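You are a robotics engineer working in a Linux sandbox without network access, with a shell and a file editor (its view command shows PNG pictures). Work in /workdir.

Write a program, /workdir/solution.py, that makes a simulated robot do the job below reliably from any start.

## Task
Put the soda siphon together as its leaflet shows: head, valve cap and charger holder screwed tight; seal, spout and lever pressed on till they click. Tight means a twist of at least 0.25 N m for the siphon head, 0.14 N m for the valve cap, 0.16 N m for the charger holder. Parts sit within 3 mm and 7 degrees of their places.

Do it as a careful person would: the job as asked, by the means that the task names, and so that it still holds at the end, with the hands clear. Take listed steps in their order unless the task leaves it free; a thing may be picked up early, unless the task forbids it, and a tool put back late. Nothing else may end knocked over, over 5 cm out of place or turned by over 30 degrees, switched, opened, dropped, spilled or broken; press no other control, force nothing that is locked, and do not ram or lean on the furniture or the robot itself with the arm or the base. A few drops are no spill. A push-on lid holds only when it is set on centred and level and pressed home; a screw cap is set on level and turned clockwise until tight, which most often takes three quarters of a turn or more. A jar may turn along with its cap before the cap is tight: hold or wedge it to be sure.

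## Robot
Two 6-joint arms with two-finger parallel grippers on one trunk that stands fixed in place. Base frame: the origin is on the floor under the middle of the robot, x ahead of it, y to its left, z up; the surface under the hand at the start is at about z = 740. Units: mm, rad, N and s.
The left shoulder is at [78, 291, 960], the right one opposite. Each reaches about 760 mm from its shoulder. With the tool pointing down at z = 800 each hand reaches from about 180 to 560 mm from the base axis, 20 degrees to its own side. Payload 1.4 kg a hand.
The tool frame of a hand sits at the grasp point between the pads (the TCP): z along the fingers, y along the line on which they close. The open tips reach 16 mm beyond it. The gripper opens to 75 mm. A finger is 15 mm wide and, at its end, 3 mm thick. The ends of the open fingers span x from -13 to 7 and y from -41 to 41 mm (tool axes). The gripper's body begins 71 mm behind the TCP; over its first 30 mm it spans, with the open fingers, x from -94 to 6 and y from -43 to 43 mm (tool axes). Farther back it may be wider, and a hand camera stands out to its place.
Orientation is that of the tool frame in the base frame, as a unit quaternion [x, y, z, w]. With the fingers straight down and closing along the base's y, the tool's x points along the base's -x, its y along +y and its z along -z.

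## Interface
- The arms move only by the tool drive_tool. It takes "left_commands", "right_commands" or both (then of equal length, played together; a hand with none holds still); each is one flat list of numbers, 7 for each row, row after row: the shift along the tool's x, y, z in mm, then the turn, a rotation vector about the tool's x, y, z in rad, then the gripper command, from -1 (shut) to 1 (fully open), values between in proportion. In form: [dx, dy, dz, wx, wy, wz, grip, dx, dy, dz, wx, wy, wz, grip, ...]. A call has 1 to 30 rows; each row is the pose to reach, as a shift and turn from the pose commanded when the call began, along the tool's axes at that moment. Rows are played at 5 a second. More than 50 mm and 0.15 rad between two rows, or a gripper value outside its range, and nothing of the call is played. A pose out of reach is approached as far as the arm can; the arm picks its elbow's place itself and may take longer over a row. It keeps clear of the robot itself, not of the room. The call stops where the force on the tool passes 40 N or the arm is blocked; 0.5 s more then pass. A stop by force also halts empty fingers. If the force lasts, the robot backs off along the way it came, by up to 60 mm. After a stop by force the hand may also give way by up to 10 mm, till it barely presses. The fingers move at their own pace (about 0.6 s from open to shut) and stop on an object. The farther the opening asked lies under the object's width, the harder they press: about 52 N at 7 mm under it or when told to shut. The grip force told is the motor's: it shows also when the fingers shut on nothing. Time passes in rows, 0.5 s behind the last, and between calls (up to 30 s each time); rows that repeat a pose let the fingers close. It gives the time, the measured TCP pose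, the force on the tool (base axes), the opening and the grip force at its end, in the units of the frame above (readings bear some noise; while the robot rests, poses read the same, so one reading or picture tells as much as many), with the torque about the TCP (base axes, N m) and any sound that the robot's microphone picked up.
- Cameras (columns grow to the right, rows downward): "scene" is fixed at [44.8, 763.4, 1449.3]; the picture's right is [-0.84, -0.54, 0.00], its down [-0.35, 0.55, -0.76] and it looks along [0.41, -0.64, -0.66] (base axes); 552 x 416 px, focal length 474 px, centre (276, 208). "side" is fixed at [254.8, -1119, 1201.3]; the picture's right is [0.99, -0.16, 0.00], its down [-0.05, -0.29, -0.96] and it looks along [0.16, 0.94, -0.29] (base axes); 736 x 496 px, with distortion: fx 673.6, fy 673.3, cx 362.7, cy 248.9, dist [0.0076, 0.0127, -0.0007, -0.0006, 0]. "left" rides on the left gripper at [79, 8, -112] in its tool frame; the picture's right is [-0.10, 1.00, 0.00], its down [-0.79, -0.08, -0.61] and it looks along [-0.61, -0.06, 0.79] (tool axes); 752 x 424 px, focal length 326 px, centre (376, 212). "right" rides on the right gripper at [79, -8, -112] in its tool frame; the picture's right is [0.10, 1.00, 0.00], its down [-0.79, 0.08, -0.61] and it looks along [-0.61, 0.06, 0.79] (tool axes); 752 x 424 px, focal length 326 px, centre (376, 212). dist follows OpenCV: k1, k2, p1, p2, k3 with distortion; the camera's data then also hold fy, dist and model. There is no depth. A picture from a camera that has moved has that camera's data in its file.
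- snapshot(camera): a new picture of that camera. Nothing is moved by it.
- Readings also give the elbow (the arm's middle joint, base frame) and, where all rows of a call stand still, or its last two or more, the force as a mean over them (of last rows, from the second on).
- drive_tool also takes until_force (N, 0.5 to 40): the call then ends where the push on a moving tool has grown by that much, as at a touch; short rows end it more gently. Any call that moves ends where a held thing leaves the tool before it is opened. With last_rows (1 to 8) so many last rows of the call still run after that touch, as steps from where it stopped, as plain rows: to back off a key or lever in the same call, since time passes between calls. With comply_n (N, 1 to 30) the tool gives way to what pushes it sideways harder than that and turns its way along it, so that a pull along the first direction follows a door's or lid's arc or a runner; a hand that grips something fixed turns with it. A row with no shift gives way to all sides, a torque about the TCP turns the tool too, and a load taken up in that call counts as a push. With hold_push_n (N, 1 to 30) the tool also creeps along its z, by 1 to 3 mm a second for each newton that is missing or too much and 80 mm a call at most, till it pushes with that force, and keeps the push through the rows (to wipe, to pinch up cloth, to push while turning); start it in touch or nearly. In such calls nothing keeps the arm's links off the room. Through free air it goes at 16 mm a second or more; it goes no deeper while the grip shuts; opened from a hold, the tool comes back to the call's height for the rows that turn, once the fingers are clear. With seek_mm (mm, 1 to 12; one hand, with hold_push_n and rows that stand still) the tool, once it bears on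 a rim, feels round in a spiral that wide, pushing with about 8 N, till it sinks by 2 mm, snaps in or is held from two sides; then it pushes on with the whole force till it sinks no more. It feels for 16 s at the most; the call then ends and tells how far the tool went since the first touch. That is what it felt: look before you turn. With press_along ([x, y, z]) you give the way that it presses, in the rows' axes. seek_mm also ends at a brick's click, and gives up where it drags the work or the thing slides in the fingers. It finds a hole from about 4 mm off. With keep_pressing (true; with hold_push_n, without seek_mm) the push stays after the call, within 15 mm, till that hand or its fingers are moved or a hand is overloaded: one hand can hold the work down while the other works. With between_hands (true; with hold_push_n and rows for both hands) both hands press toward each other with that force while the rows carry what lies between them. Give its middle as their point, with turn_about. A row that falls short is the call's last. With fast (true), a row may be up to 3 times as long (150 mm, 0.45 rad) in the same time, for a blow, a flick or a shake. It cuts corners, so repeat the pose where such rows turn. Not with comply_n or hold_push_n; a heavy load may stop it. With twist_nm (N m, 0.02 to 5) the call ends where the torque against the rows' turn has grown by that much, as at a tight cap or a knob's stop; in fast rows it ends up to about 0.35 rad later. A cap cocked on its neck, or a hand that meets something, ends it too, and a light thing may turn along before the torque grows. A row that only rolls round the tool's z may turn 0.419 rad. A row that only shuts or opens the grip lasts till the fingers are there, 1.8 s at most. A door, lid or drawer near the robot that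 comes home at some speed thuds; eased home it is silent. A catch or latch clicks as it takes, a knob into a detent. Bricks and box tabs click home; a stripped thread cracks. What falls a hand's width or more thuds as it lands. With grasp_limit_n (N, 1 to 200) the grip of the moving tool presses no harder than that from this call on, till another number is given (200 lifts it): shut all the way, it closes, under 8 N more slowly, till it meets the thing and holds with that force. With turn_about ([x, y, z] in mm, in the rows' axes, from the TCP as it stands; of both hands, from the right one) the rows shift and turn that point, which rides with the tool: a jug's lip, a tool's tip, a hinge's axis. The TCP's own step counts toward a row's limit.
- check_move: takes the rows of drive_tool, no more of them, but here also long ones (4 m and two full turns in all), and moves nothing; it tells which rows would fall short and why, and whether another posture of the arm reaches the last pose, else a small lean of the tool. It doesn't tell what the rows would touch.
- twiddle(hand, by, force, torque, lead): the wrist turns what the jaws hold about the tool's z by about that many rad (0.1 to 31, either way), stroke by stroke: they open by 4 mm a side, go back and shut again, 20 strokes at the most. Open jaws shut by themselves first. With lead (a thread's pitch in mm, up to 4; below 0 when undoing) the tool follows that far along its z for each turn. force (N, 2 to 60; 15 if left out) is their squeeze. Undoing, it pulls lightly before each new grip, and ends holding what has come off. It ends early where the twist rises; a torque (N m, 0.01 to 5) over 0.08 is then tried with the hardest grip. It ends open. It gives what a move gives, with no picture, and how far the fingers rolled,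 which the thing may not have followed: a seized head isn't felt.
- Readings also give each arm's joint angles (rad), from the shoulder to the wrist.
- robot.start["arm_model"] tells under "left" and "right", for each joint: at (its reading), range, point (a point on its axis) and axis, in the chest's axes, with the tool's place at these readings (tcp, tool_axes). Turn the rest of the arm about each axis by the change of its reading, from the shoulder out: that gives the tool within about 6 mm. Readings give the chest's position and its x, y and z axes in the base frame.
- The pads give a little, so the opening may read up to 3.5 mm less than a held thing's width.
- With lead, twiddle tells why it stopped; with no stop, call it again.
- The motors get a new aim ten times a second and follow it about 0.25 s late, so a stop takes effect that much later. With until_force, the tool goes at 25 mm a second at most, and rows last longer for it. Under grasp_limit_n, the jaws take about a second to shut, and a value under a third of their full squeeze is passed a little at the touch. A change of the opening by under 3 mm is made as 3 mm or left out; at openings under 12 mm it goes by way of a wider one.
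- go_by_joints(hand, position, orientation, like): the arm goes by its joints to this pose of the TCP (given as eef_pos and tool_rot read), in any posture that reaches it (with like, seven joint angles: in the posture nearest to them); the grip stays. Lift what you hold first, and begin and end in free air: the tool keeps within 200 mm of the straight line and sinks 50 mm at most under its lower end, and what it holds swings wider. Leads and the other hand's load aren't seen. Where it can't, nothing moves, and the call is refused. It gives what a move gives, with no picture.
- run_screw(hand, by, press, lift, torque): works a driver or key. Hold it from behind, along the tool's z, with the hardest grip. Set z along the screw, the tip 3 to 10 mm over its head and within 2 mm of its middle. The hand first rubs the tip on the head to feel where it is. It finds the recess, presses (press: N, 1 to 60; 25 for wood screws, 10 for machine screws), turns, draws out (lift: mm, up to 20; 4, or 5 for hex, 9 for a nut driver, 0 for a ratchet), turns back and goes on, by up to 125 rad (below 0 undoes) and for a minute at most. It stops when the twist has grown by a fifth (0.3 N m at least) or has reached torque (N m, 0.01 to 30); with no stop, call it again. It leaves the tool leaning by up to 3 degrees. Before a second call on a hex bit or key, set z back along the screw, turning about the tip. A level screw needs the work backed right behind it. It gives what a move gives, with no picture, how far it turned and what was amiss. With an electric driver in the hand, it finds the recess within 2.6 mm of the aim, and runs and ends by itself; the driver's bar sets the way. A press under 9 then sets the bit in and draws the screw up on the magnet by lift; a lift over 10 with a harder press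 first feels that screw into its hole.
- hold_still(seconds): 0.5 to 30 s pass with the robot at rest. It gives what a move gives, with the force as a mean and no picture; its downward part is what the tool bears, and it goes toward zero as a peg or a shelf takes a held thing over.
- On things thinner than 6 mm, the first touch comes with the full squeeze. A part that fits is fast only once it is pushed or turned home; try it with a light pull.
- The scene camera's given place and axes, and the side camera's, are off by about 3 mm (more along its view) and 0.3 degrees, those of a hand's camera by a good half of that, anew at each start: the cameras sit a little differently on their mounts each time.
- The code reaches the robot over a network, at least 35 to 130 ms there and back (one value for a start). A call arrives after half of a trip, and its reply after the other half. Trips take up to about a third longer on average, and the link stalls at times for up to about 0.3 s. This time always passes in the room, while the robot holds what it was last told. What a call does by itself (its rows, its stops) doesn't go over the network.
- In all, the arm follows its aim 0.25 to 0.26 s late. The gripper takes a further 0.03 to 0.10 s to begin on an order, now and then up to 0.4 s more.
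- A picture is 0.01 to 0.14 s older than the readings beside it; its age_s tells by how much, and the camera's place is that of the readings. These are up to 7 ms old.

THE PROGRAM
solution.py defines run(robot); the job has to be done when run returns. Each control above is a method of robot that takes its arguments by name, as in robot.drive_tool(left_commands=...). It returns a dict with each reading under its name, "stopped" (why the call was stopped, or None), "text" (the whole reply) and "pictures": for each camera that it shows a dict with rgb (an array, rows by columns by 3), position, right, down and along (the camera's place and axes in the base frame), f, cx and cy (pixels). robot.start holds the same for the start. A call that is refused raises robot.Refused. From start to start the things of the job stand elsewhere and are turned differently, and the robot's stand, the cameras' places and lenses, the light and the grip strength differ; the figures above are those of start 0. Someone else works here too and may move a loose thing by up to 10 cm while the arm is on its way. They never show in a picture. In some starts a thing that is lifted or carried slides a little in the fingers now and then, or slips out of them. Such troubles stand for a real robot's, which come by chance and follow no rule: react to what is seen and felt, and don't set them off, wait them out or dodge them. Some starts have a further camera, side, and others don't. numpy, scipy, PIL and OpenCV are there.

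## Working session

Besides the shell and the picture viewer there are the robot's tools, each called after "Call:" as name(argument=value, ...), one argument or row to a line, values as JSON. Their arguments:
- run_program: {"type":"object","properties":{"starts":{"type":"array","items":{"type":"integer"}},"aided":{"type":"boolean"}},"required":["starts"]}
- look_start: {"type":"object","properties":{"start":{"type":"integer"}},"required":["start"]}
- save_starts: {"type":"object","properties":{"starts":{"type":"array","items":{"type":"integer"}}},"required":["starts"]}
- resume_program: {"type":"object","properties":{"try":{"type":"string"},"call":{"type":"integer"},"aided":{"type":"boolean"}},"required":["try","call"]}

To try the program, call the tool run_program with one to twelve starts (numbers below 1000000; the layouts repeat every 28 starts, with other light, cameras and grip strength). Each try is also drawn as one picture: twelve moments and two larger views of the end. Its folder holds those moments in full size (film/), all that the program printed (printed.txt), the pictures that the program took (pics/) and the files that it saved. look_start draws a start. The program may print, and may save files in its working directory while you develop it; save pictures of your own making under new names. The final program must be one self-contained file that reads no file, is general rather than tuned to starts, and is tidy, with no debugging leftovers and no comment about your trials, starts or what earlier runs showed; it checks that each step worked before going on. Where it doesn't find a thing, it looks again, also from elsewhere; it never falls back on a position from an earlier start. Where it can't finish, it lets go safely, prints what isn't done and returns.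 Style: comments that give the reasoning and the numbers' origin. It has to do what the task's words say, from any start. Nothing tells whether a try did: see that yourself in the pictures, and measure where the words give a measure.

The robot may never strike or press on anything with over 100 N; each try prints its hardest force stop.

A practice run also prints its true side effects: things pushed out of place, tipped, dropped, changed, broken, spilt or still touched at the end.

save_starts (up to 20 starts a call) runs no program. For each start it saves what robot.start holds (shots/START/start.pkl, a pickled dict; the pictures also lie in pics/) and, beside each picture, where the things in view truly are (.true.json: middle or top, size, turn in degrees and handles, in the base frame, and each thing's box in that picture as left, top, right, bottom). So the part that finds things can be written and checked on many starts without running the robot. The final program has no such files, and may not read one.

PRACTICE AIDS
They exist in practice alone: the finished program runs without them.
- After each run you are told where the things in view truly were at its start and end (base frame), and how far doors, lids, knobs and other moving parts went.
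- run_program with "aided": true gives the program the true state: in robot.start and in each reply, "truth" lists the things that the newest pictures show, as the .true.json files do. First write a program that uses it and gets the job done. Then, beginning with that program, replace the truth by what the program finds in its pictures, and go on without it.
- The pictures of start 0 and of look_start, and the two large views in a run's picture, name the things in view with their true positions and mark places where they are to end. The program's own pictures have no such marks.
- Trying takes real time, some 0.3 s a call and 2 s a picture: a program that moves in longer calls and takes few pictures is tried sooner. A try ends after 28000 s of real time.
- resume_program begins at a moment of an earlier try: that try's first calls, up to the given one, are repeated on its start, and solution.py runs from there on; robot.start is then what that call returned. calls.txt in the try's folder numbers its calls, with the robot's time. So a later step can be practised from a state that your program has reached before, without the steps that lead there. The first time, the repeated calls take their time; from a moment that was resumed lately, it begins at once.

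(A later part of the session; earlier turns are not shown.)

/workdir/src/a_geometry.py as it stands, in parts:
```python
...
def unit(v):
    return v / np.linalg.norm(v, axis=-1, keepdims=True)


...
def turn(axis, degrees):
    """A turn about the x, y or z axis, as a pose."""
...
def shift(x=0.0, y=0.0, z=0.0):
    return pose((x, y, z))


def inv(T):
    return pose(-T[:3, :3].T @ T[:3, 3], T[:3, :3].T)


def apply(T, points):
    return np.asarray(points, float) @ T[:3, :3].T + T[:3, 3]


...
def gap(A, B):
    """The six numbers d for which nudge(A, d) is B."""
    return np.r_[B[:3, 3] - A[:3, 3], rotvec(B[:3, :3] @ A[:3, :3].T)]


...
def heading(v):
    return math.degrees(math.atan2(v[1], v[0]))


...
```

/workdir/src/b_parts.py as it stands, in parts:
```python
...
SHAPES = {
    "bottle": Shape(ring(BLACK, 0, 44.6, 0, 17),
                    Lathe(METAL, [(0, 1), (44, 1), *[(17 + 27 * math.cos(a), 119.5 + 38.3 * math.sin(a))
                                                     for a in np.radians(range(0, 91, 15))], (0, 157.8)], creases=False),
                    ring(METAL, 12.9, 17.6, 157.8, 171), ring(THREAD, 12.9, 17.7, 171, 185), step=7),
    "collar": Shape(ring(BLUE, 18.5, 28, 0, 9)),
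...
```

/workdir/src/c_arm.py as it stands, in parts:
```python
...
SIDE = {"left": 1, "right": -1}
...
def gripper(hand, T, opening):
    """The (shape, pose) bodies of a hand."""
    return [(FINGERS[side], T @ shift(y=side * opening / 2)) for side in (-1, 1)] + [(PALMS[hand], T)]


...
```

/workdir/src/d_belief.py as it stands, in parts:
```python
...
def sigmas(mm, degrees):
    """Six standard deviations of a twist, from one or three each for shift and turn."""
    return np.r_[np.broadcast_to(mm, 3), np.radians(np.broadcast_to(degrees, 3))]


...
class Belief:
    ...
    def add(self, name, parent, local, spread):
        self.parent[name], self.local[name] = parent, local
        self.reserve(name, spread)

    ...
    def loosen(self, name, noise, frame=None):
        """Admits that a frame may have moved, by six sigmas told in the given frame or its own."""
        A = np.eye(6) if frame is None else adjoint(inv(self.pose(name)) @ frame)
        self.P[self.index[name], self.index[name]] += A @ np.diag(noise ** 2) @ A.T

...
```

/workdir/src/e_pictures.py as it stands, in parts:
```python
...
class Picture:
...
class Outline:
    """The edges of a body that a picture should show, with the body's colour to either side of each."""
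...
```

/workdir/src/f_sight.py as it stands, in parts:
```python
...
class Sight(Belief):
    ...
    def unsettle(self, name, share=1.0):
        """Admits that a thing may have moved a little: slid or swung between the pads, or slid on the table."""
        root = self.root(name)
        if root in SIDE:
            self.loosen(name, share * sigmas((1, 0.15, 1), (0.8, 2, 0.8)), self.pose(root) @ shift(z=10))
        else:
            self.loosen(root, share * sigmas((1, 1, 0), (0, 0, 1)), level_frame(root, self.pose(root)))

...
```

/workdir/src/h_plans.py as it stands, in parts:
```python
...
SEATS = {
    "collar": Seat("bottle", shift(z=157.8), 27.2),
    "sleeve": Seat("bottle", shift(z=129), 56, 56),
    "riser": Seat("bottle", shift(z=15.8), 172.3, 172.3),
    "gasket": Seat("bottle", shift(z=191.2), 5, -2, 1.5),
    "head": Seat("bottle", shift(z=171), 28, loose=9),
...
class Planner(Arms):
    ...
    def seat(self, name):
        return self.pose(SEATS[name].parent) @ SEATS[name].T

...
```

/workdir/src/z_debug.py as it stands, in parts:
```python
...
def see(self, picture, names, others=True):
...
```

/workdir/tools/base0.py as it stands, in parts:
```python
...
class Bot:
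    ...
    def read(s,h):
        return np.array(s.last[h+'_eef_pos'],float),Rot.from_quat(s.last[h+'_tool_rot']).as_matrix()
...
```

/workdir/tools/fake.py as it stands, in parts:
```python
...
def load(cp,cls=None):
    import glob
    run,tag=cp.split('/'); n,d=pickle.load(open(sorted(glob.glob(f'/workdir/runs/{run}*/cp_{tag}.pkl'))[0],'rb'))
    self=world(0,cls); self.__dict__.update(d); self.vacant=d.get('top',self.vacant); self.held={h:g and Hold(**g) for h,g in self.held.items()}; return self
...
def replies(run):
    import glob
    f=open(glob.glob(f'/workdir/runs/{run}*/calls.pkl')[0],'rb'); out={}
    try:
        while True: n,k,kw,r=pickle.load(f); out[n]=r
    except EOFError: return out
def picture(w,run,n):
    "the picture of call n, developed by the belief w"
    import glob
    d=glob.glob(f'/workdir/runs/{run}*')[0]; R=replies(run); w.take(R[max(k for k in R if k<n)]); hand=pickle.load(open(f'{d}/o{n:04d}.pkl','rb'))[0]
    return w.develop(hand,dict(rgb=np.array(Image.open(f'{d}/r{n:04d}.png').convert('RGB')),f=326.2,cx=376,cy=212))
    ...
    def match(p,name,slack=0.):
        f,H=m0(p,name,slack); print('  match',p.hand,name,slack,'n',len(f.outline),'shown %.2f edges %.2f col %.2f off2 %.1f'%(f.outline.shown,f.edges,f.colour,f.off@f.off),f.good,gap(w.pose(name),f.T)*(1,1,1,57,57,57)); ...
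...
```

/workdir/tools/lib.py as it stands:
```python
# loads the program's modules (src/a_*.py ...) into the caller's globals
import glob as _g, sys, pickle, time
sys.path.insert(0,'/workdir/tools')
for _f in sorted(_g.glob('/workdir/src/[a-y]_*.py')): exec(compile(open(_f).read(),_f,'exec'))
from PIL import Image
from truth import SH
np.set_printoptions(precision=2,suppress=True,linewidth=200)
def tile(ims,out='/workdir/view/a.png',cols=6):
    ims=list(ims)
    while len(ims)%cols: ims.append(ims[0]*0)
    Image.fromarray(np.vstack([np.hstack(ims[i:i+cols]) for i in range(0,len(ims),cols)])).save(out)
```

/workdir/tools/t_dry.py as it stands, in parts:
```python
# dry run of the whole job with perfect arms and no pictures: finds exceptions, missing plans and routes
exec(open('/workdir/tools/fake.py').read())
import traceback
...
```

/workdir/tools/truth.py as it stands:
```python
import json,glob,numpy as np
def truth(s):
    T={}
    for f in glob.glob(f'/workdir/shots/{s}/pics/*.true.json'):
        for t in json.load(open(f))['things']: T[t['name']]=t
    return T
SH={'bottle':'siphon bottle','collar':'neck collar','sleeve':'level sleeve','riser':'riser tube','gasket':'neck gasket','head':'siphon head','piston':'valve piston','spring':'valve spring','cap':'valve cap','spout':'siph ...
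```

```bash
cd /workdir; export OPENBLAS_NUM_THREADS=1; cat > /tmp/e4.py <<'E'
exec(open('/workdir/tools/fake.py').read())
np.set_printoptions(precision=1,suppress=True,linewidth=200)
import glob
R=replies('046_start2903')
for m,a,b in (('spout',845,920),('lever',1270,1345)):
  for n in range(a,b):
    f=f'/workdir/runs/046_start2903/o{n:04d}.pkl'
    if glob.glob(f):
        d=pickle.load(open(f,'rb')); P=d[2]; g=gap(P['head']@SEATS[m].T,P[m])*(1,1,1,57.3,57.3,57.3); r=R[max(k for k in R if k<n)]
        print(m,n,d[0][0],d[4].get(m),d[4].get('head'),g,'head',round(heading(P['head'][:3,0]),1),'w',r['left_gripper_width'],r['right_gripper_width'],'hand yaw',[round(heading(d[3][h][0][:3,1]),1) for h in SIDE])
E
python /tmp/e4.py
```

```text
spout 847 l True True [-0.5  0.9  2.3  0.1  0.9  1.3] head 43.1 w 14.9 75.0 hand yaw [37.9, 90.1]
spout 848 r True True [-0.7  1.4  2.3  0.8  1.2  0.9] head 43.2 w 14.9 75.0 hand yaw [37.9, 90.4]
spout 851 l True True [-0.1 -0.1  4.3  1.8 -4.2 12. ] head 43.2 w 21.0 75.0 hand yaw [38.0, 90.3]
spout 852 r True True [-0.5  0.2  4.1  2.3 -3.7 12.4] head 43.8 w 21.0 75.0 hand yaw [38.1, 90.3]
spout 864 r True True [-0.5  0.2  4.1  3.6 -3.5 -2.9] head 44.7 w 74.7 29.4 hand yaw [169.0, 146.4]
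spout 865 l False True [-0.5  0.2  4.1  3.5 -3.6 -1.2] head 42.9 w 74.7 29.4 hand yaw [169.2, 146.3]
spout 867 r True True [-0.5  0.2  4.1  3.  -3.5 -1.3] head 42.7 w 74.7 29.4 hand yaw [169.1, 132.2]
spout 870 r True True [-0.6  0.2  4.   4.  -3.2  3.1] head 41.2 w 74.7 14.9 hand yaw [169.1, 131.3]
spout 871 l True True [-0.5  0.4  4.1  4.4 -3.8  3. ] head 40.1 w 74.7 14.9 hand yaw [169.5, 132.3]
spout 873 r True True [-0.5  0.3  4.   2.3 -0.1 -3. ] head 43.3 w 74.7 14.9 hand yaw [169.5, 129.5]
spout 874 l True True [-0.5  0.4  3.9  2.   0.1 -3. ] head 44.6 w 74.7 14.9 hand yaw [168.9, 128.9]
spout 876 r False True [-0.6  0.4  3.8 -0.  -0.2  6. ] head 45.0 w 74.7 14.9 hand yaw [168.9, 130.9]
spout 877 l True True [ 0.2  1.4  2.6  2.5 -3.3  0.3] head 41.4 w 74.7 14.9 hand yaw [168.2, 130.8]
spout 879 r True True [ 0.3  1.4  2.7 -2.4 -2.9 -3.1] head 42.4 w 74.7 14.9 hand yaw [168.5, 130.9]
spout 880 l True True [ 0.1  1.3  2.6 -3.1 -2.1 -3. ] head 42.3 w 74.7 14.9 hand yaw [168.7, 130.8]
spout 882 r True True [-0.   1.3  2.5 -0.5 -1.9  2.7] head 42.6 w 74.7 14.9 hand yaw [168.8, 133.5]
spout 883 l True True [-0.2  1.1  2.3 -1.2 -1.4  2.8] head 42.5 w 74.7 14.9 hand yaw [169.0, 133.4]
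spout 896 r True True [-0.2  1.   2.3  2.8 -1.3  2.1] head 42.7 w 74.7 29.9 hand yaw [-13.2, 132.4]
spout 897 l True True [-0.3  0.9  2.3  2.8 -1.4  2. ] head 43.0 w 74.7 29.9 hand yaw [-12.9, 132.6]
spout 899 r True True [-0.3  0.9  2.2  1.8 -1.8  2.1] head 42.8 w 74.7 29.9 hand yaw [-13.0, 135.1]
spout 905 r False True [-0.3  0.9  2.2  1.3 -2.   6.7] head 43.7 w 74.7 14.9 hand yaw [-12.9, 134.8]
spout 906 l True True [-0.4  0.8  2.6  5.8 -2.8  6. ] head 43.7 w 74.7 14.9 hand yaw [-12.8, 134.8]
spout 909 r True True [-0.4  0.8  2.6  1.6  0.3 -2.8] head 41.6 w 74.7 14.9 hand yaw [-12.8, 129.3]
spout 910 l True True [-0.3  1.   2.   2.7 -1.1 -4.7] head 42.7 w 74.7 14.9 hand yaw [-12.7, 128.6]
spout 912 r True True [-0.2  0.8  2.   2.3 -0.6  0.6] head 42.6 w 74.7 14.9 hand yaw [-12.7, 133.2]
spout 913 l True True [-0.4  0.6  1.9  1.6  0.1  0.6] head 45.7 w 74.7 14.9 hand yaw [-13.5, 133.6]
spout 919 r True True [-0.3  0.6 -0.2  0.3 -0.4 -4.7] head 47.4 w 74.7 29.0 hand yaw [-13.4, 133.8]
lever 1271 r True True [ 2.5  1.3  2.3  0.2 -0.6 -1.6] head 37.4 w 75.0 6.1 hand yaw [49.7, 36.5]
lever 1272 l True True [ 0.7  0.1  2.2 -0.6  0.5 -1.1] head 37.8 w 75.0 6.1 hand yaw [49.4, 36.8]
lever 1275 r True True [-0.1  0.9  2.   4.   3.4  1.1] head 37.7 w 75.0 20.0 hand yaw [49.3, 37.3]
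lever 1276 l True True [-0.1  0.8  2.   3.8  3.7  1.4] head 37.7 w 75.0 20.0 hand yaw [49.3, 37.3]
lever 1287 l True True [-0.   0.8  2.   2.7  4.4  1.1] head 37.9 w 30.2 75.0 hand yaw [39.2, -144.9]
lever 1288 r True True [-0.1  0.7  1.8  2.9  4.7  1.2] head 38.7 w 30.2 75.0 hand yaw [39.3, -144.7]
lever 1290 l True True [-0.   0.7  1.9  2.8  5.3  0.9] head 38.1 w 30.2 75.0 hand yaw [39.8, -144.9]
lever 1293 l True True [0.1 0.6 2.  1.8 5.2 0.6] head 38.0 w 14.6 75.0 hand yaw [39.5, -144.8]
lever 1294 r True True [-0.1  0.5  1.8  2.   5.6  0.2] head 38.1 w 14.6 75.0 hand yaw [39.5, -145.4]
lever 1296 l True True [ 0.2  0.2  2.2 -1.9 -1.8 -2.5] head 37.9 w 14.6 75.0 hand yaw [38.9, -145.4]
lever 1297 r True True [ 0.3  0.1  2.2 -1.7 -1.4 -2.7] head 38.2 w 14.6 75.0 hand yaw [38.9, -144.6]
lever 1299 l True True [0.3 0.4 1.9 0.9 1.4 2. ] head 37.9 w 14.6 75.0 hand yaw [41.2, -144.7]
lever 1300 r True True [0.3 0.1 1.4 1.2 1.5 1.9] head 38.4 w 14.6 75.0 hand yaw [41.2, -144.9]
lever 1302 l True True [ 0.7  0.1  1.6  0.1 -1.4 -6.5] head 38.2 w 14.6 75.0 hand yaw [40.2, -145.0]
lever 1303 r True True [ 0.7  0.2  1.6  0.4 -1.3 -6.4] head 44.6 w 14.6 75.0 hand yaw [40.2, -145.0]
lever 1305 l True True [0.7 0.2 1.6 0.2 0.7 4.3] head 40.6 w 14.6 75.0 hand yaw [45.4, -145.4]
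lever 1306 r True None [0.2 0.3 1.5 0.1 0.8 6.3] head 37.8 w 14.6 75.0 hand yaw [44.6, -145.5]
lever 1316 l True True [ 0.1  0.3  1.5 -0.3  0.6  1. ] head 38.1 w 29.6 75.0 hand yaw [37.9, 85.3]
lever 1317 r True True [-0.1  0.3  1.5  1.8  1.9  1.1] head 36.8 w 29.6 75.0 hand yaw [38.1, 86.6]
lever 1319 l True True [-0.1  0.3  1.4  3.   2.7  1.1] head 37.8 w 29.6 75.0 hand yaw [37.7, 86.5]
lever 1325 l True True [ 0.2 -0.1  1.8  1.   1.3  2. ] head 37.8 w 14.6 75.0 hand yaw [38.9, 86.6]
lever 1326 r False True [ 0.2 -0.1  1.8  1.   1.4  2. ] head 37.8 w 14.6 75.0 hand yaw [38.9, 85.7]
lever 1328 l True True [ 0.5 -0.1  2.1 -0.  -0.  -6.9] head 37.8 w 14.6 75.0 hand yaw [37.3, 85.6]
lever 1329 r True True [ 0.5 -0.2  1.7  1.   1.  -6.8] head 37.8 w 14.6 75.0 hand yaw [37.3, 85.5]
lever 1331 l True True [ 0.5 -0.2  1.7  1.2  0.2  7.9] head 35.4 w 14.6 75.0 hand yaw [42.8, 85.5]
lever 1332 r True True [-0.1  0.1  1.4  1.9  1.   5. ] head 37.8 w 14.6 75.0 hand yaw [42.3, 85.5]
lever 1334 l True True [0.5 0.2 1.9 0.9 0.  0.5] head 37.9 w 14.6 75.0 hand yaw [38.9, 85.5]
lever 1335 r True True [ 0.3  0.4  1.8  0.8 -0.2  0.7] head 37.9 w 14.6 75.0 hand yaw [39.0, 85.5]
lever 1342 l True True [ 0.4  0.4 -0.1  0.5 -0.7  1. ] head 37.5 w 29.6 75.0 hand yaw [38.6, 85.5]
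lever 1343 r True True [ 0.5  0.3 -0.5  0.5 -0.7  1. ] head 37.7 w 29.6 75.0 hand yaw [38.9, 85.5]
```

```bash
cd /workdir; cat src/f_sight.py
```

```text
# ---------------------------------------------------------------------------
# Finding things on the table and following them
# ---------------------------------------------------------------------------

# The colour that leads to each thing (None: any small patch of edges). Things are sought in this order,
# the unmistakable ones first, so that they are accounted for when the plain ones are sought.
CUES = {"head": GREEN, "collar": BLUE, "gasket": RED, "block": WOOD, "riser": YELLOW, "holder": GREEN,
        "bottle": None, "seal": ORANGE, "cap": BLACK, "lever": BLACK, "piston": BRASS, "sleeve": None,
        "charger": SLATE, "spout": None, "spring": None}
PLAIN = {"bottle", "sleeve", "charger", "spout", "spring"}
CELL = 10
PLACES = np.mgrid[150:801:CELL, -600:601:CELL].transpose(1, 2, 0)  # a grid over the table


def level_frame(name, T):
    """The base's axes at a thing's middle."""
    return pose(apply(T, SHAPES[name].middle))


def resting_spread(name, T, mm, degrees):
    """The spread of a thing that may have slid and turned on the table."""
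    flat = abs(T[2, 2]) > 0.99
    A = adjoint(inv(T) @ level_frame(name, T))
    return A @ np.diag(sigmas((mm, mm, 0.05 if flat else 0.25), (*[0.05 if flat else 0.5] * 2, degrees)) ** 2) @ A.T


class Sight(Belief):
    def __init__(self):
        super().__init__()
        self.opening = dict.fromkeys(SIDE, OPEN)
        self.whites = {hand: [] for hand in SIDE}
        self.strayed = set(CUES)  # things that haven't been found yet, or weren't where they should be
        self.support = {}  # how well the pictures bore out each find
        # For each of the places: how far it is from the table's edge, and whether nothing unknown lies on it.
        self.inland, self.vacant = np.full(PLACES.shape[:2], 99, np.float32), None

    def placed(self):
        return [name for name in self.things() if self.root(name) not in self.strayed and name not in self.strayed]

    def bodies(self, *but):
        return ([(SHAPES[name], self.pose(name)) for name in self.placed() if name not in but]
                + [body for hand in SIDE if hand not in but for body in gripper(hand, self.pose(hand), self.opening[hand])])

    def state(self):
        return {hand: (self.read[hand], self.q[hand], self.opening[hand]) for hand in SIDE}

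    def restore(self, state):
        for hand, (T, q, self.opening[hand]) in state.items():
            self.note(hand, T, q)

    def develop(self, hand, data):
        """A picture with the state of the arms it was taken in."""
        picture = Picture(data, self.pose(hand + " eye"))
        picture.hand, picture.state = hand, self.state()
        uv = np.mgrid[4:picture.size[0]:12, 4:picture.size[1]:12].reshape(2, -1).T
        # The table is the bright, nearly grey surface within reach.
        rgb, far = picture.smooth[uv[:, 1], uv[:, 0]], np.linalg.norm(picture.on_plane(uv, TABLE)[:, :2], axis=1)
        grey = rgb[(far < 720) & (rgb.min(axis=1) > 0.7 * rgb.max(axis=1)) & (rgb.max(axis=1) > 100)]
        if len(grey) > 150 or not self.whites[hand]:
            self.whites[hand].append(np.median(grey if len(grey) else rgb, axis=0))
        picture.balance(np.median(self.whites[hand], axis=0))
        return picture

    def recall(self, picture):
        """Goes back to the moment of a picture; gives the name of its camera."""
        self.restore(picture.state)
        picture.T = self.pose(picture.hand + " eye")
        return picture.hand + " eye"

    def see_fingers(self, picture):
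        """Learns how the camera sits on its hand."""
        for side in (-1, 1):
            eye, hand = self.recall(picture), picture.hand
            T = self.pose(hand) @ shift(y=side * self.opening[hand] / 2)
            H = self.relative(hand, eye, T)
            fit = Fit(picture, FINGERTIPS[side], T, H @ self.P @ H.T, [])
            if fit.edges > 0.6:
                self.learn(H, fit.information / 4, fit.pull / 4)

    def unsettle(self, name, share=1.0):
        """Admits that a thing may have moved a little: slid or swung between the pads, or slid on the table."""
        root = self.root(name)
        if root in SIDE:
            self.loosen(name, share * sigmas((1, 0.15, 1), (0.8, 2, 0.8)), self.pose(root) @ shift(z=10))
        else:
            self.loosen(root, share * sigmas((1, 1, 0), (0, 0, 1)), level_frame(root, self.pose(root)))

    def match(self, picture, name, slack=0.0):
        """Fits a thing to a picture, with so many mm more doubt than is known of."""
        T, H = self.pose(name), self.relative(name, self.recall(picture))
        A = adjoint(pose(SHAPES[name].middle))
        spread = H @ self.P @ H.T + A @ np.diag(sigmas(slack, slack / 3) ** 2) @ A.T
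        fit = Fit(picture, SHAPES[name], T, spread, self.bodies(name))
        fit.visible = fit.outline.shown > 0.25 or len(fit.outline) >= 30
        # In the hand's shadow a colour may be lost, and the edges alone have to convince.
        coloured = fit.colour > 0.2 or not fit.tinted or name in PLAIN
        fit.good = fit.edges > (0.5 if coloured else 0.68) and fit.visible and fit.off @ fit.off < 30
        return fit, H

    def see(self, picture, wanted, others=True):
        """Learns from the things in a picture. Tells of each in view whether it was where it should be.

        Plain things are easily mistaken, so they count only if they are wanted; those get a wider search too.
        """
        seen = {}
        for name in [name for name in CUES if name in self.placed() and (name in wanted or (others and name not in PLAIN))]:
            fit, H = self.match(picture, name)
            if name in wanted and fit.edges < 0.75 and fit.visible:
                wide, _ = self.match(picture, name, 4.0)
                if wide.good and wide.edges > fit.edges + 0.1:
                    self.loosen(picture.hand, sigmas(3, 0.5))
                    self.unsettle(name, 3)
                    fit, H = self.match(picture, name)
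            if fit.good and (name in wanted or self.parent[name] or fit.outline.shown > 0.5):
                self.learn(H, fit.information, fit.pull)
                seen[name] = True
            elif fit.outline.shown > 0.6 and len(fit.outline) >= 16:
                seen[name] = False
        return seen

    def unexplained(self, picture, mask, name, margin=0):
        """A mask at half size, less what lies out of reach, on other things or within a margin of them."""
        v, u = np.nonzero(mask[::2, ::2])
        x, y, _ = picture.on_plane(2 * np.c_[u, v], TABLE + 10).T
        # A tall thing at the end of the arms' reach hides the table some way beyond.
        u, v = (a[(x > 130) & (np.hypot(x - 60, np.abs(y) - 300) < 830) & (np.abs(y) < 720)] for a in (u, v))
        free = np.isinf(cast(self.bodies(name), picture.eye, picture.rays(2 * np.c_[u, v]))[0])
        masks = np.zeros((2, *mask[::2, ::2].shape), np.uint8)
        masks[free.astype(int), v, u] = 1
        return masks[1] & ~cv2.dilate(masks[0], np.ones((2 * margin + 1,) * 2))

    def patches(self, picture, name):
        """The places of patches of a thing's colour and size on bare table, each with how far off it may be."""
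        shape, cue, leads = SHAPES[name], CUES[name], []
        if name == "bottle":  # it mirrors the room, but is large enough to be tried everywhere
            places = PLACES[8::5, ::5].reshape(-1, 2)
            return [(at, 15) for at in places[picture.inside(picture.project(np.insert(places, 2, TABLE + 90, axis=1)))]]
        mask = self.unexplained(picture, picture.colours[cue] if cue else picture.steep, name)
        _, _, boxes, middles = cv2.connectedComponentsWithStats(cv2.dilate(mask, np.ones((2, 2), np.uint8)))
        for (left, top, width, height, area), uv in zip(boxes[1:], 2 * middles[1:] - 1):
            around = picture.bare[max(2 * top - 8, 0):2 * (top + height) + 6, max(2 * left - 8, 0):2 * (left + width) + 6]
            rim = np.r_[around[0], around[-1], around[:, 0], around[:, -1]].mean()
            at = picture.on_plane(uv[None], TABLE + min(shape.middle[2], 15))[0]
            across = 2 * math.hypot(width, height) * np.linalg.norm(at - picture.eye) / picture.focus
            if area >= 7 and rim > 0.3 and 0.6 * shape.radius < across < 4.5 * shape.radius + 10:
                leads.append((at[:2], 0.35 * shape.radius + 2))
        return leads

    def on_table(self, points, margin):
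        return sample(self.inland, ((points[None, :, :2] - PLACES[0, 0]) / CELL)[..., ::-1])[0] > margin

    def clutter(self, picture, name):
        """Like patches, but the 15 places on the table that have the most edges which nothing accounts for."""
        sharp = picture.steep & (cv2.morphologyEx(picture.smooth[..., 1], cv2.MORPH_GRADIENT, np.ones((3, 3))) > 12)
        v, u = np.nonzero(self.unexplained(picture, sharp, name, 3))
        size = np.clip(SHAPES[name].radius, 15, 40)
        points = picture.on_plane(2 * np.c_[np.r_[u, 0], np.r_[v, 0]], TABLE + 5)
        cells, counts = np.unique(np.round(points[self.on_table(points, 15), :2] / size), axis=0, return_counts=True)
        return [(size * at, 0.45 * size) for at in cells[np.argsort(-counts)[:min(np.sum(counts > 4), 15)]]]

    def guesses(self, picture, name, leads):
        """The poses of a thing that one picture suggests."""
        self.recall(picture)
        shape, others = SHAPES[name], self.bodies(name)
        starts = [(9, self.pose(name), 5)] if self.parent.get(name, name) is None else []  # it may not have moved
        for (at, doubt), tilt in itertools.product(leads(picture, name), RESTS[name]):
            tried = []
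            for degrees in [0] if name in ROUND and tilt % 180 == 0 else range(0, 360, 10 if shape.radius > 60 else 20):
                T = resting(name, tilt, *at, degrees)
                outline = Outline(picture, shape, T, others if shape.radius > 90 else [])
                if len(outline) >= 8 and outline.shown > 0.4:
                    reach = int(2 * doubt * picture.focus / np.linalg.norm(T[:3, 3] - picture.eye))
                    tried.append((sum(agreement(picture, outline, outline.uv, min(reach, 70))).max(), T, doubt))
            starts += sorted(tried, key=lambda entry: -entry[0])[:2 if tilt == RESTS[name][0] else 1]
        fits = [Fit(picture, shape, T, resting_spread(name, T, doubt, 7), others)
                for score, T, doubt in sorted(starts, key=lambda entry: -entry[0])[:20] if score > 0.2]
        fits = [fit for fit in fits if fit.outline.shown > 0.4]
        return [fit.T for fit in sorted(fits, key=lambda fit: -self.evidence(name, fit))[:2] if self.evidence(name, fit) > 0]

    def evidence(self, name, fit):
        """How much a fit speaks for (above zero) or against a thing being there.

        A true fit finds 65 to 95 % of its edges, one on print or on another thing 50 to 65 %. It also has its
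        colour and bare table beside it, though less surely: black and metal shine, and things stand close.
        """
        if len(fit.outline) < 8:
            return 0.0
        crowded = 0 if name == "bottle" else max(0.55 - fit.apart(), 0)
        tint = np.interp(fit.colour, (0, 0.25, 0.45, 1), (-0.4, -0.1, 0, 0.2)) if fit.tinted else 0
        return max(fit.edges - 0.55 - crowded / 2 + tint, -0.25) * fit.outline.shown

    def find(self, pictures, names=CUES, near=None):
        """Seeks strayed things in some pictures, or just near a spot in them, and keeps each one's best guess."""
        now = self.state()
        for name in [name for name in names if name in self.strayed and name not in self.parent.values()]:
            self.support[name], found, first = self.likeliest(name, pictures, near)
            if found is not None:
                self.add(name, None, found, resting_spread(name, found, 12, 4))
                self.strayed.remove(name)
                for picture in sorted(pictures, key=lambda picture: picture is not first):
                    self.see(picture, [name], False)
        self.restore(now)

    def likeliest(self, name, pictures, near):
        """The evidence for the best guess at a thing's pose, that guess or None, and the picture it came from."""
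        best, found, first = 0.1, None, None
        taken = cKDTree(np.vstack([apply(T, shape.skin) for shape, T in self.bodies()]))
        for leads, source in itertools.product((self.patches, self.clutter), pictures):
            if best > (1 if leads == self.patches else 0.4):
                break
            for T in self.guesses(source, name, leads):
                middle = apply(T, SHAPES[name].middle)
                if ((found is not None and np.abs(gap(T, found) / sigmas(3, 5)).max() < 1)
                        or (near is not None and math.dist(near[:2], middle[:2]) > 140)
                        or taken.query(middle)[0] < 8 or not self.on_table(middle[None], 0)):
                    continue
                spread, total = resting_spread(name, T, 3, 3) + self.spread(self.recall(source), None, T), 0
                for picture in pictures:
                    doubt = spread + self.spread(self.recall(picture), None, T)
                    total += self.evidence(name, Fit(picture, SHAPES[name], T, doubt, self.bodies()))
                # A part is nearly always in its usual rest.
                total *= 1 if abs(T[2, 2] - math.cos(math.radians(RESTS[name][0]))) < 0.3 else 0.75
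                if total > best:
                    best, found, first = total, T, source
        return best, found, first

    def find_siphon(self, pictures):
        """Finds the bottle with the parts on it up to 10 cm from its last place, turned any way: roughly, then closely."""
        now, last, found = self.state(), self.pose("bottle"), []
        parts = [name for name in self.things() if self.root(name) == "bottle"]
        siphon = Assembly([(SHAPES[name], inv(last) @ self.pose(name)) for name in parts])
        for T in [last, *(pose(aside) @ last for aside in 75 * spins(60)[:, :3, 0])]:
            for step, doubt in ((45, 25), (15, 6)):
                fits = np.array([[Fit(picture, siphon, start, self.spread(self.recall(picture), None, start)
                                      + resting_spread("bottle", start, doubt, 6), self.bodies()) for picture in pictures]
                                 for start in T @ spins(step if "head" in parts else 360)])
                scores = np.array([[fit.edges * fit.colour * fit.outline.shown for fit in row] for row in fits])
                best = scores.sum(axis=1).argmax()
                T = fits[best, scores[best].argmax()].T
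                T = resting("bottle", 0, *T[:2, 3], heading(T[:3, 0]))
            found.append((scores[best].max(), T))
            if found[-1][0] > 0.25:
                break
        score, T = max(found, key=lambda entry: entry[0])
        if score > 0.15:
            self.add("bottle", None, T, resting_spread("bottle", T, 5, 4))
            self.strayed.remove("bottle")
            for picture in pictures:
                self.see(picture, {"bottle", "head"} & set(parts))
        self.restore(now)

    def find_swing(self, name, pictures):
        """Finds which way a part points that is loose on its pin. A mere fit would be content with its socket."""
        start, swings, scores = self.local[name], np.arange(-48, 49, 6), []
        self.loosen(name, sigmas(0.1, (1.5, 1.5, 3)))
        for degrees in swings:
            self.local[name] = start @ turn("z", degrees)
            fits = [self.match(picture, name)[0] for picture in pictures]
            scores.append(sum((fit.edges - 0.55) * len(fit.outline) for fit in fits) - abs(degrees) / 8)
        self.local[name] = start @ turn("z", swings[np.argmax(scores)])

    def find_spring(self, pictures):
        """Whether the spring shows in its tower, or on the tower's rim.

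        Inside, its top coil is a pale ring in the dark bore, if seen from above. On the rim, it hides the brass.
        """
        shares = []
        for radius, height in ((5.1, 61), (9, 62)):
            points, pale = apply(self.pose("head"), radius * spins(10)[:, :3, 0] + height * UP), []
            for picture in pictures:
                self.recall(picture)
                uv, rays = picture.project(points), unit(points - picture.eye)
                free = cast(self.bodies("spring"), picture.eye, rays)[0] > np.linalg.norm(points - picture.eye, axis=1) - 1.5
                pale.extend(sample(np.float32(picture.pale), uv[None])[0][free & picture.inside(uv) & (rays[:, 2] < -0.42)])
            shares.append(sum(pale) / max(len(pale), 10))
        if shares[0] > 0.3 and shares[1] < 0.12:
            return True
        before, self.local["spring"] = self.local["spring"], shift(z=62)
        fit = max((self.match(picture, "spring", 3)[0] for picture in pictures), key=lambda fit: fit.edges * fit.good)
        if fit.good and fit.edges > 0.68:
            self.add("spring", "head", inv(self.pose("head")) @ fit.T, np.diag(sigmas(2, 3) ** 2))
            return True
        self.local["spring"] = before
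        return shares[0] > 0.5

    def find_leaflet(self, pictures):
        """Stands the leaflet where the pictures agree best on the print that it bears."""
        now, inks, best = self.state(), [], -np.inf
        for picture in pictures:
            self.recall(picture)
            uv = np.mgrid[0:picture.size[1]:4, 0:picture.size[0]:4][::-1]
            depth, _ = cast(self.bodies("leaflet"), picture.eye, picture.rays(uv.reshape(2, -1).T))
            hidden = cv2.dilate(np.uint8(np.isfinite(depth)).reshape(uv.shape[1:]), np.ones((5, 5)))
            hidden[[0, -1]] = hidden[:, [0, -1]] = 1  # what lies outside a picture has no vote
            fine, broad = (cv2.GaussianBlur(picture.smooth[..., 1], (0, 0), blur)[::4, ::4] for blur in (3, 8))
            inks.append(np.clip(20 * (broad - fine) / (broad + 30), -1, 1) * (hidden == 0))
        self.restore(now)
        # Each slanting plane is tried as a long strip, in which the sheet is the best run of 28 columns.
        up, along = np.mgrid[0:1:20j, -720:721:15]
        for degrees, far in itertools.product(range(-60, 61, 2), range(450, 900, 8)):
            points = apply(turn("z", degrees), np.dstack([far + 134 * up, along, TABLE + 265 * up]))
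            ink = np.array([sample(image, picture.project(points) / 4) for picture, image in zip(pictures, inks)])
            pairs = (ink.sum(axis=0) ** 2 - (ink ** 2).sum(axis=0)) / np.maximum(np.count_nonzero(ink, axis=0), 1)
            votes = np.convolve(pairs.sum(axis=0), np.ones(28), "same") * (np.abs(points[0, :, 1]) < 500)
            if votes.max() > best:
                best, T = votes.max(), turn("z", degrees) @ shift(far, along[0, votes.argmax()] - 7, TABLE)
        self.add("leaflet", None, T, np.zeros((6, 6)))

    def find_table(self, pictures):
        """Takes the table for the hull of the largest pale patch. The floor is red, but for its thin joints."""
        now, votes = self.state(), np.zeros(PLACES.shape[:2])
        for picture in pictures:
            self.recall(picture)
            uv = picture.project(np.insert(PLACES, 2, TABLE, axis=2))
            free = np.isinf(cast(self.bodies(), picture.eye, picture.rays(uv.reshape(-1, 2)))[0]).reshape(votes.shape)
            votes += (free & picture.inside(uv)) * (sample(picture.pale.astype(np.float32), uv) - 0.5)
        self.restore(now)
        pale, other = (cv2.morphologyEx(np.uint8(mask), cv2.MORPH_OPEN, np.ones((3, 3))) for mask in (votes > 0, votes < 0))
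        _, labels, sizes, _ = cv2.connectedComponentsWithStats(pale)
        hull = cv2.convexHull(cv2.findNonZero(np.uint8(labels == 1 + sizes[1:, -1].argmax())))
        table = cv2.fillConvexPoly(np.zeros_like(pale), hull, 1)
        self.inland, self.vacant = CELL * (cv2.distanceTransform(table, cv2.DIST_L2, 5) - 0.5), table > other
```

```bash
cd /workdir; export OPENBLAS_NUM_THREADS=1; rm -f view/a.png; python tools/zm.py lever 130 046_start2903:1302,1303,1325,1326,1328,1329,1331,1332,1334,1335 -d
```

```text
(no output)
```

View /workdir/view/a.png

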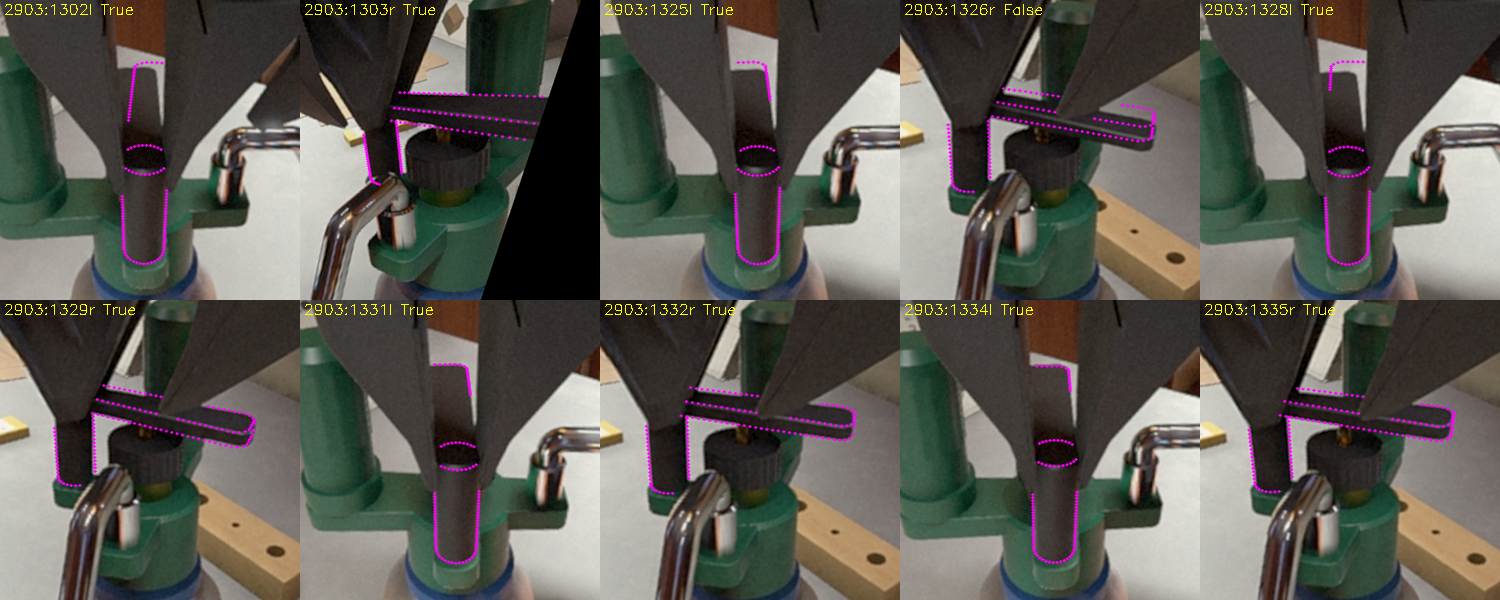

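```bash
cd /workdir; export OPENBLAS_NUM_THREADS=1; grep -h '<< release spout\|<< press spout\|<< release lever\|<< press lever' runs/046_start290[23]/log.txt | sed -E 's/ +/ /g' | cut -c1-230; cat > /tmp/e5.py <<'E'
exec(open('/workdir/tools/fake.py').read())
np.set_printoptions(precision=0,suppress=True,linewidth=200)
def prof(run,cp,m,ns):
    w=load(run+'/'+cp); pics=[picture(w,run,n) for n in ns]
    d=pickle.load(open(f'/workdir/runs/{run}/o{ns[-1]:04d}.pkl','rb')); P=d[2]
    for p in pics: w.loosen(p.hand,sigmas(1,.3)); w.unsettle('head',1); w.see(p,['head'])
    start=SEATS[m].T@shift(z=2); w.add(m,'head',start,np.diag(sigmas((.5,.5,1),(3,3,3))**2))
    out=[]
    for a in range(-24,25,6):
        w.local[m]=start@turn('z',a); fits=[w.match(p,m)[0] for p in pics]
        out.append([(f.edges-.55)*len(f.outline) for f in fits]+[heading((inv(w.seat(m))@f.T)[:3,0]) for f in fits]+[len(fits[0].outline)])
    print(m,ns); print(np.array(out).T)
r='046_start2903'
prof(r,'852_press_spout','spout',(851,852)); prof(r,'852_press_spout','spout',(864,865)); prof(r,'852_press_spout','spout',(867,)); prof(r,'889_press_spout','spout',(896,897))
prof(r,'1276_press_lever','lever',(1275,1276)); prof(r,'1276_press_lever','lever',(1287,1288));prof(r,'1276_press_lever','lever',(1290,))
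E
python /tmp/e5.py; rm -f view/a.png; python tools/zm.py spout 130 046_start2903:851,852,864,865,867,870,871,896,897,919 -d
```

```text
<< release spout [ 1.3 -0.8 -0.3 -7.3 0.6] yaw 7.5 {'spout': ([322.0, -83.0, 969.0], [947.0, 991.0], 6, 10.0), 'head': ([391.0, -69.0, 942.0], [911.0, 973.0], 0, 2.0)}
<< press spout [-0.2 -0.4 -1.1 1. -1.3] yaw 2.6 {'spout': ([323.0, -82.0, 970.0], [951.0, 988.0], 0, 5.0), 'head': ([391.0, -69.0, 942.0], [911.0, 973.0], 0, 2.0)}
<< release lever [ 0.8 2.1 1. -1.7 -2.3] yaw -10.6 {'lever': ([374.0, -72.0, 972.0], [947.0, 997.0], 4, -29.0), 'head': ([399.0, -65.0, 942.0], [911.0, 973.0], 0, -7.0)}
<< press lever [ 0.3 -0.3 -0.9 -0.3 1.1] yaw -0.7 {'lever': ([388.0, -75.0, 973.0], [951.0, 995.0], 0, -7.0), 'head': ([399.0, -65.0, 942.0], [911.0, 973.0], 0, -6.0)}
<< release spout [-0.5 0.2 4.1 -3.2 -2.6] yaw 12.4 {'spout': ([288.0, 29.0, 969.0], [947.0, 991.0], 7, 42.0), 'head': ([334.0, 83.0, 942.0], [911.0, 973.0], 0, 43.0)}
<< press spout [ 0.1 0.9 -1.3 -0.1 -0. ] yaw -2.9 {'spout': ([290.0, 30.0, 969.0], [951.0, 988.0], 0, 43.0), 'head': ([334.0, 83.0, 942.0], [911.0, 973.0], 0, 43.0)}
<< release lever [-0.1 0.8 2. 3.9 -3.5] yaw 1.4 {'lever': ([335.0, 71.0, 971.0], [945.0, 998.0], 6, 39.0), 'head': ([333.0, 86.0, 942.0], [911.0, 973.0], 0, 38.0)}
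<< press lever [ 0.5 0.3 -0.5 -0.5 -0.3] yaw 1.0 {'lever': ([333.0, 72.0, 973.0], [951.0, 995.0], 0, 39.0), 'head': ([333.0, 86.0, 942.0], [911.0, 973.0], 0, 38.0)}
spout (851, 852)
[[ -7.  -8.   0.   8.   7.   7.   7.   4.   7.]
 [-32. -28. -11. -15.   5.  15.   3.  -0.  -7.]
 [-24. -19. -15.  -2.  -1.   5.   8.  10.  27.]
 [-28. -18. -13.  -6.   0.   6.  12.  18.  20.]
 [144. 146. 145. 141. 139. 139. 144. 142. 138.]]
spout (864, 865)
[[-40. -30. -28.  22.  30.  23.  -1. -24. -11.]
 [ -4.  -3.   1.   5.  11.  17.  15.  14.   9.]
 [-23. -17. -11.   2.   0.   2.  13.  15.  25.]
 [-23. -15. -11.  -9.   2.   7.  13.  14.  19.]
 [222. 221. 220. 198. 199. 197. 199. 201. 189.]]
spout (867,)
[[-39. -17.  -6.  54.  45.  -9. -11. -37. -46.]
 [-26. -13. -12.  -3.  -0.  10.   7.  20.  23.]
 [244. 218. 217. 223. 241. 211. 217. 223. 234.]]
spout (896, 897)
[[-42. -17. -20.  -3.  56.  31.  -6.   0. -49.]
 [  2.  -2.   4.  -0.   2.   9.   2.  11.  12.]
 [-26. -13. -15.  -9.   1.   3.  14.  14.  26.]
 [-25. -18. -11.  -3.   1.   7.  12.  13.  21.]
 [217. 199. 198. 190. 200. 201. 190. 191. 210.]]
lever (1275, 1276)
[[ 52.  45.  42.  43.  44.  35.  36.  40.  38.]
 [-16. -15. -23.  40.  36.  35.  -2.  -7. -23.]
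 [-25. -13. -10.   1.   3.   8.  12.  20.  26.]
 [-27. -22. -15.   1.   1.   0.  13.  15.  22.]
 [168. 135. 114. 134. 134. 110. 142. 142. 142.]]
lever (1287, 1288)
[[  1.   1.  -4.  66.  46.  53.  -6. -11.  22.]
 [ 12. -20.  13.  24.  57.  56.  17.  17.  14.]
 [-24. -22. -16.   1.   0.   1.   3.  15.  29.]
 [-30. -17.  -9.  -3.   2.   3.  10.  16.  23.]
 [170. 172. 185. 203. 172. 211. 198. 162. 144.]]
lever (1290,)
[[ 11.   7.   5.  52.  54.  57.   2.  -5.  16.]
 [-28. -22. -16.   0.   1.   0.   3.  17.  25.]
 [160. 169. 180. 217. 205. 176. 223. 168. 156.]]
```

View /workdir/view/a.png

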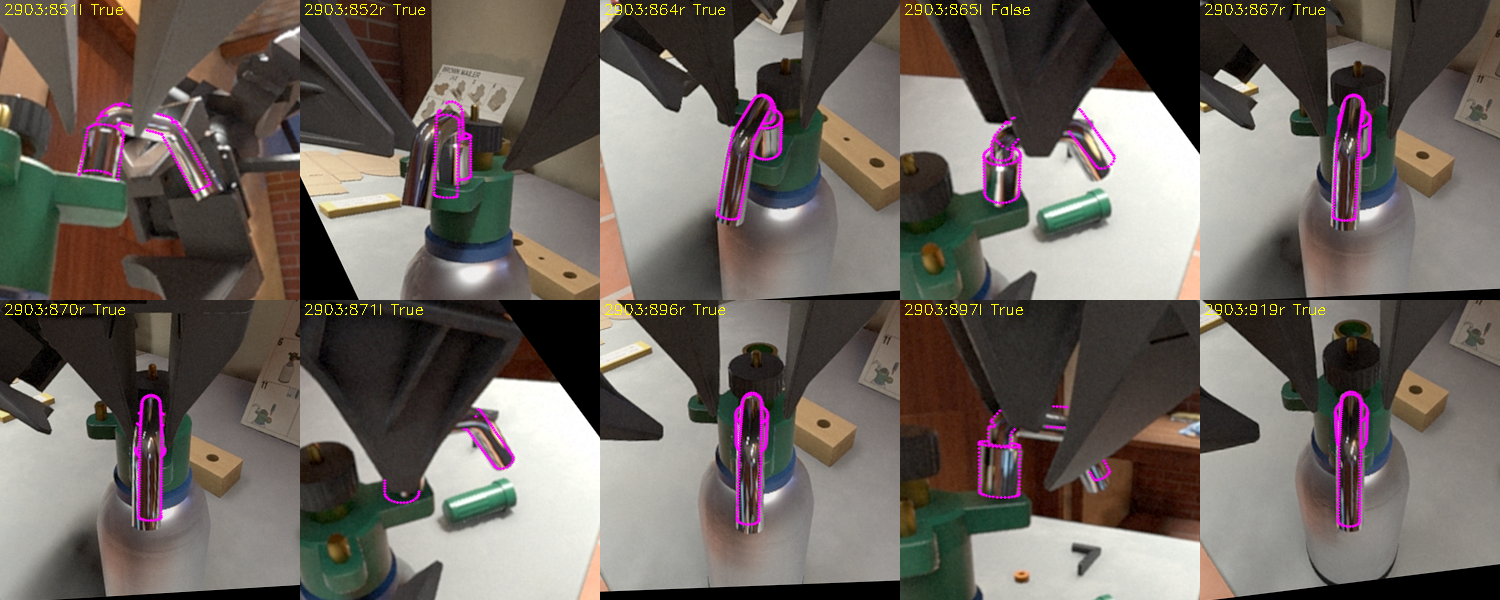

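```bash
cd /workdir; export OPENBLAS_NUM_THREADS=1; cat tools/refit.py; cat > /tmp/e6.py <<'E'
exec(open('/workdir/tools/fake.py').read())
import glob
for run,a in (('046_start2902',1090),('046_start2903',919)):
  out=[]
  for f in sorted(glob.glob(f'/workdir/runs/{run}/o*.pkl')):
    n=int(f[-8:-4])
    if n>=a:
        hand,T,P,G,seen=pickle.load(open(f,'rb'))[:5]
        if not seen.get('head'): continue
        pic=Picture(dict(rgb=np.zeros((424,752,3),np.uint8),f=326.2,cx=376,cy=212),T)
        S=P['head']@SEATS['spout'].T
        others=[(SHAPES[o],P[o]) for o in P if o!='spout']+[b for h in G for b in gripper(h,*G[h])]
        o=Outline(pic,SHAPES['spout'],S,others); e=apply(inv(S),T[:3,3])
        if o.shown>.8: out.append(f'{n}:{heading(e):.0f}/{np.degrees(np.arcsin(unit(e)[2])):.0f}/{np.linalg.norm(e):.0f}')
  print(run,' '.join(out))
E
python /tmp/e6.py
```

```text
# refit(name, fn, runs): fits the keyword parameters of fn (-> Shape) to saved close views
exec(open('/workdir/tools/lib.py').read())
import glob,inspect,os
def views(runs,name,spot,maxd,ok=lambda P,n,run:True,most=40):
    out=[]
    for run in [r for p in runs for r in sorted(glob.glob(f'/workdir/runs/{p}*'))]:
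        for f in sorted(glob.glob(run+'/o*.pkl')):
            hand,T,P,G,seen=pickle.load(open(f,'rb'))[:5]; n=int(f[-8:-4]); raw=f'{run}/r{n:04d}.png'
            if name not in P or not os.path.exists(raw) or not seen.get(name) or not ok(P,n,run): continue
            p=apply(inv(T),apply(P[name],spot)); 
            if p[2]<50 or np.linalg.norm(p)>maxd or abs(p[0]/p[2])>1 or abs(p[1]/p[2])>.55: continue
            others=[(SHAPES[m],P[m]) for m in P if m!=name and m in SHAPES]+[b for h in G for b in gripper(h,*G[h])]
            out.append(((raw,T),P[name],others,f'{run[-8:]}:{n}'))
    if len(out)>most: out=[out[i] for i in sorted(np.random.default_rng(0).choice(len(out),most,replace=False))]
    def load(raw,T):
        pic=Picture(dict(rgb=np.array(Image.open(raw).convert('RGB')),f=326.2,cx=376,cy=212),T); pic.directions=None; return pic
    return [(load(*o[0]),*o[1:]) for o in out]
def pts(pic,sh,T,others):
    P,t=sh.edges(T,pic.eye,1.2); W=apply(T,P); uv=pic.project(W); d=pic.project(W+.1*t@T[:3,:3].T)-uv; nn=unit(d[:,::-1]*(-1,1)+1e-12)
    far=np.linalg.norm(W-pic.eye,axis=1); ok=pic.inside(uv)&(sh.cast(T,pic.eye,pic.rays(uv))[0]>far-.3)
    for k in(-4,0,4): ok&=cast(others,pic.eye,pic.rays(uv+k*nn))[0]>far-1.5
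    return P,uv,nn,ok
def refit(fn,obs,spot,size,show=6,sp=(1,1,1,.01,.01,.01),prior=1.5):
    par={k:p.default for k,p in inspect.signature(fn).parameters.items()}; free=list(par); p0=np.array(list(par.values()),float); p=p0.copy(); m=len(p)
    Ts=[T for _,T,_,_ in obs]; S=pose(spot)
    for it,K in enumerate([4,4,3,3,2.5,2,2,1.5,1.5,1.5]):
        sh=fn(*p); sh2=[fn(*(p+np.eye(m)[j]*1e-3)) for j in range(m)]
        A=np.zeros((m+6*len(obs),)*2); b=np.zeros(len(A)); res=[]; w0=1/(.05 if it<1 else prior)**2
        A[:m,:m]+=np.eye(m)*w0; b[:m]+=(p0-p)*w0
        for i,(pic,T0,others,_) in enumerate(obs):
            T=Ts[i]; P,uv,nn,ok=pts(pic,sh,T,others); s=slice(m+6*i,m+6*i+6); pw=1/np.array(sp)**2; A[s,s]+=np.diag(pw); b[s]+=pw*gap(T@S,T0@S)
            if ok.sum()<5: continue
            off,w=pic.find_edges(uv[ok],nn[ok],K); J=np.zeros((ok.sum(),len(A)))
            for j in range(m):
                P2,_=sh2[j].edges(T,pic.eye,1.2)
                if len(P2)==len(P): J[:,j]=((pic.project(apply(T,P2[ok]))-uv[ok])*nn[ok]).sum(1)/1e-3
            for j in range(6): J[:,m+6*i+j]=((pic.project(apply(nudge(T@S,np.eye(6)[j]*1e-4)@inv(S),P[ok]))-uv[ok])*nn[ok]).sum(1)/1e-4
            w=w/(1+(off/(K/3))**2)**2; A+=J.T@(J*w[:,None]); b+=J.T@(w*off); res.append(np.sqrt((w*off**2).sum()/(w.sum()+1e-9)))
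        d=np.linalg.solve(A,b); p+=d[:m]; Ts=[nudge(T@S,d[m+6*i:m+6*i+6])@inv(S) for i,T in enumerate(Ts)]
    sd=np.sqrt(np.diag(np.linalg.inv(A))[:m]); print(len(obs),'views',' '.join(f'{k}={x:.2f}'+('?' if s>.4 else '') for k,x,s in zip(free,p,sd)),'rms',np.mean(res).round(2))
    sh=fn(*p); ims=[]
    for i in np.linspace(0,len(obs)-1,show).astype(int):
        pic,_,others,tag=obs[i]; T=Ts[i]; P,uv,nn,ok=pts(pic,sh,T,others); c=pic.project(apply(T,spot)); k=330/size*apply(inv(pic.T),apply(T,spot))[2]/326
        M=np.array([[-k,0,165+k*c[0]],[0,-k,165+k*c[1]]]); im=cv2.warpAffine(pic.rgb,M,(330,330),flags=cv2.INTER_CUBIC); im=(255*(im/255.)**.7).astype(np.uint8)
        for q in uv[ok]@M[:,:2].T+M[:,2]: cv2.circle(im,(int(q[0]*16),int(q[1]*16)),10,(255,0,255),-1,cv2.LINE_AA,4)
        cv2.putText(im,tag,(3,14),0,.45,(255,255,0),1); ims.append(im)
    return ims
046_start2902 1225:-137/42/231 1236:-137/42/231 1244:-138/42/231 1256:-137/42/231 1260:-138/42/232 1332:121/40/220 1334:123/36/204 1346:125/37/205 1357:125/37/203 1369:126/36/203 1381:126/36/206 1392:127/35/207 1404:128/35/208 1416:129/35/208 1429:129/34/208 1441:132/33/209 1463:112/39/212 1488:-29/30/112 1489:-95/23/222 1492:-28/29/106 1493:-95/23/222 1503:-30/28/106 1504:-95/23/222 1514:-28/21/102 1515:-95/23/221 1518:-21/16/132 1519:-94/23/218 1545:116/54/153 1548:119/54/156 1551:119/53/158 1559:117/55/179
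046_start2903 919:-4/51/175 986:-105/60/165 1022:-124/49/205 1026:-124/47/198 1038:-124/44/189 1042:-121/48/215 1126:-157/38/253 1137:-156/39/246 1160:-156/39/248 1170:-156/39/247 1180:-152/40/239 1194:-157/38/251 1207:-156/38/243 1228:-154/40/256 1257:-97/34/225 1260:-14/28/112 1261:-96/34/225 1271:-15/22/104 1272:-97/33/225 1275:-9/17/134 1276:-96/33/225 1288:36/42/168 1294:36/42/168 1296:-107/40/199 1297:35/41/173 1299:-106/42/197 1300:36/41/169 1302:-106/41/198 1303:27/42/171 1305:-104/41/195 1316:-108/43/220 1317:19/37/218 1319:-109/43/207 1325:-108/43/199 1326:19/37/217 1328:-108/42/199 1329:19/37/217 1331:-102/41/199 1332:19/37/217 1334:-106/39/201 1335:19/37/217 1342:-105/43/221 1343:19/37/217
```

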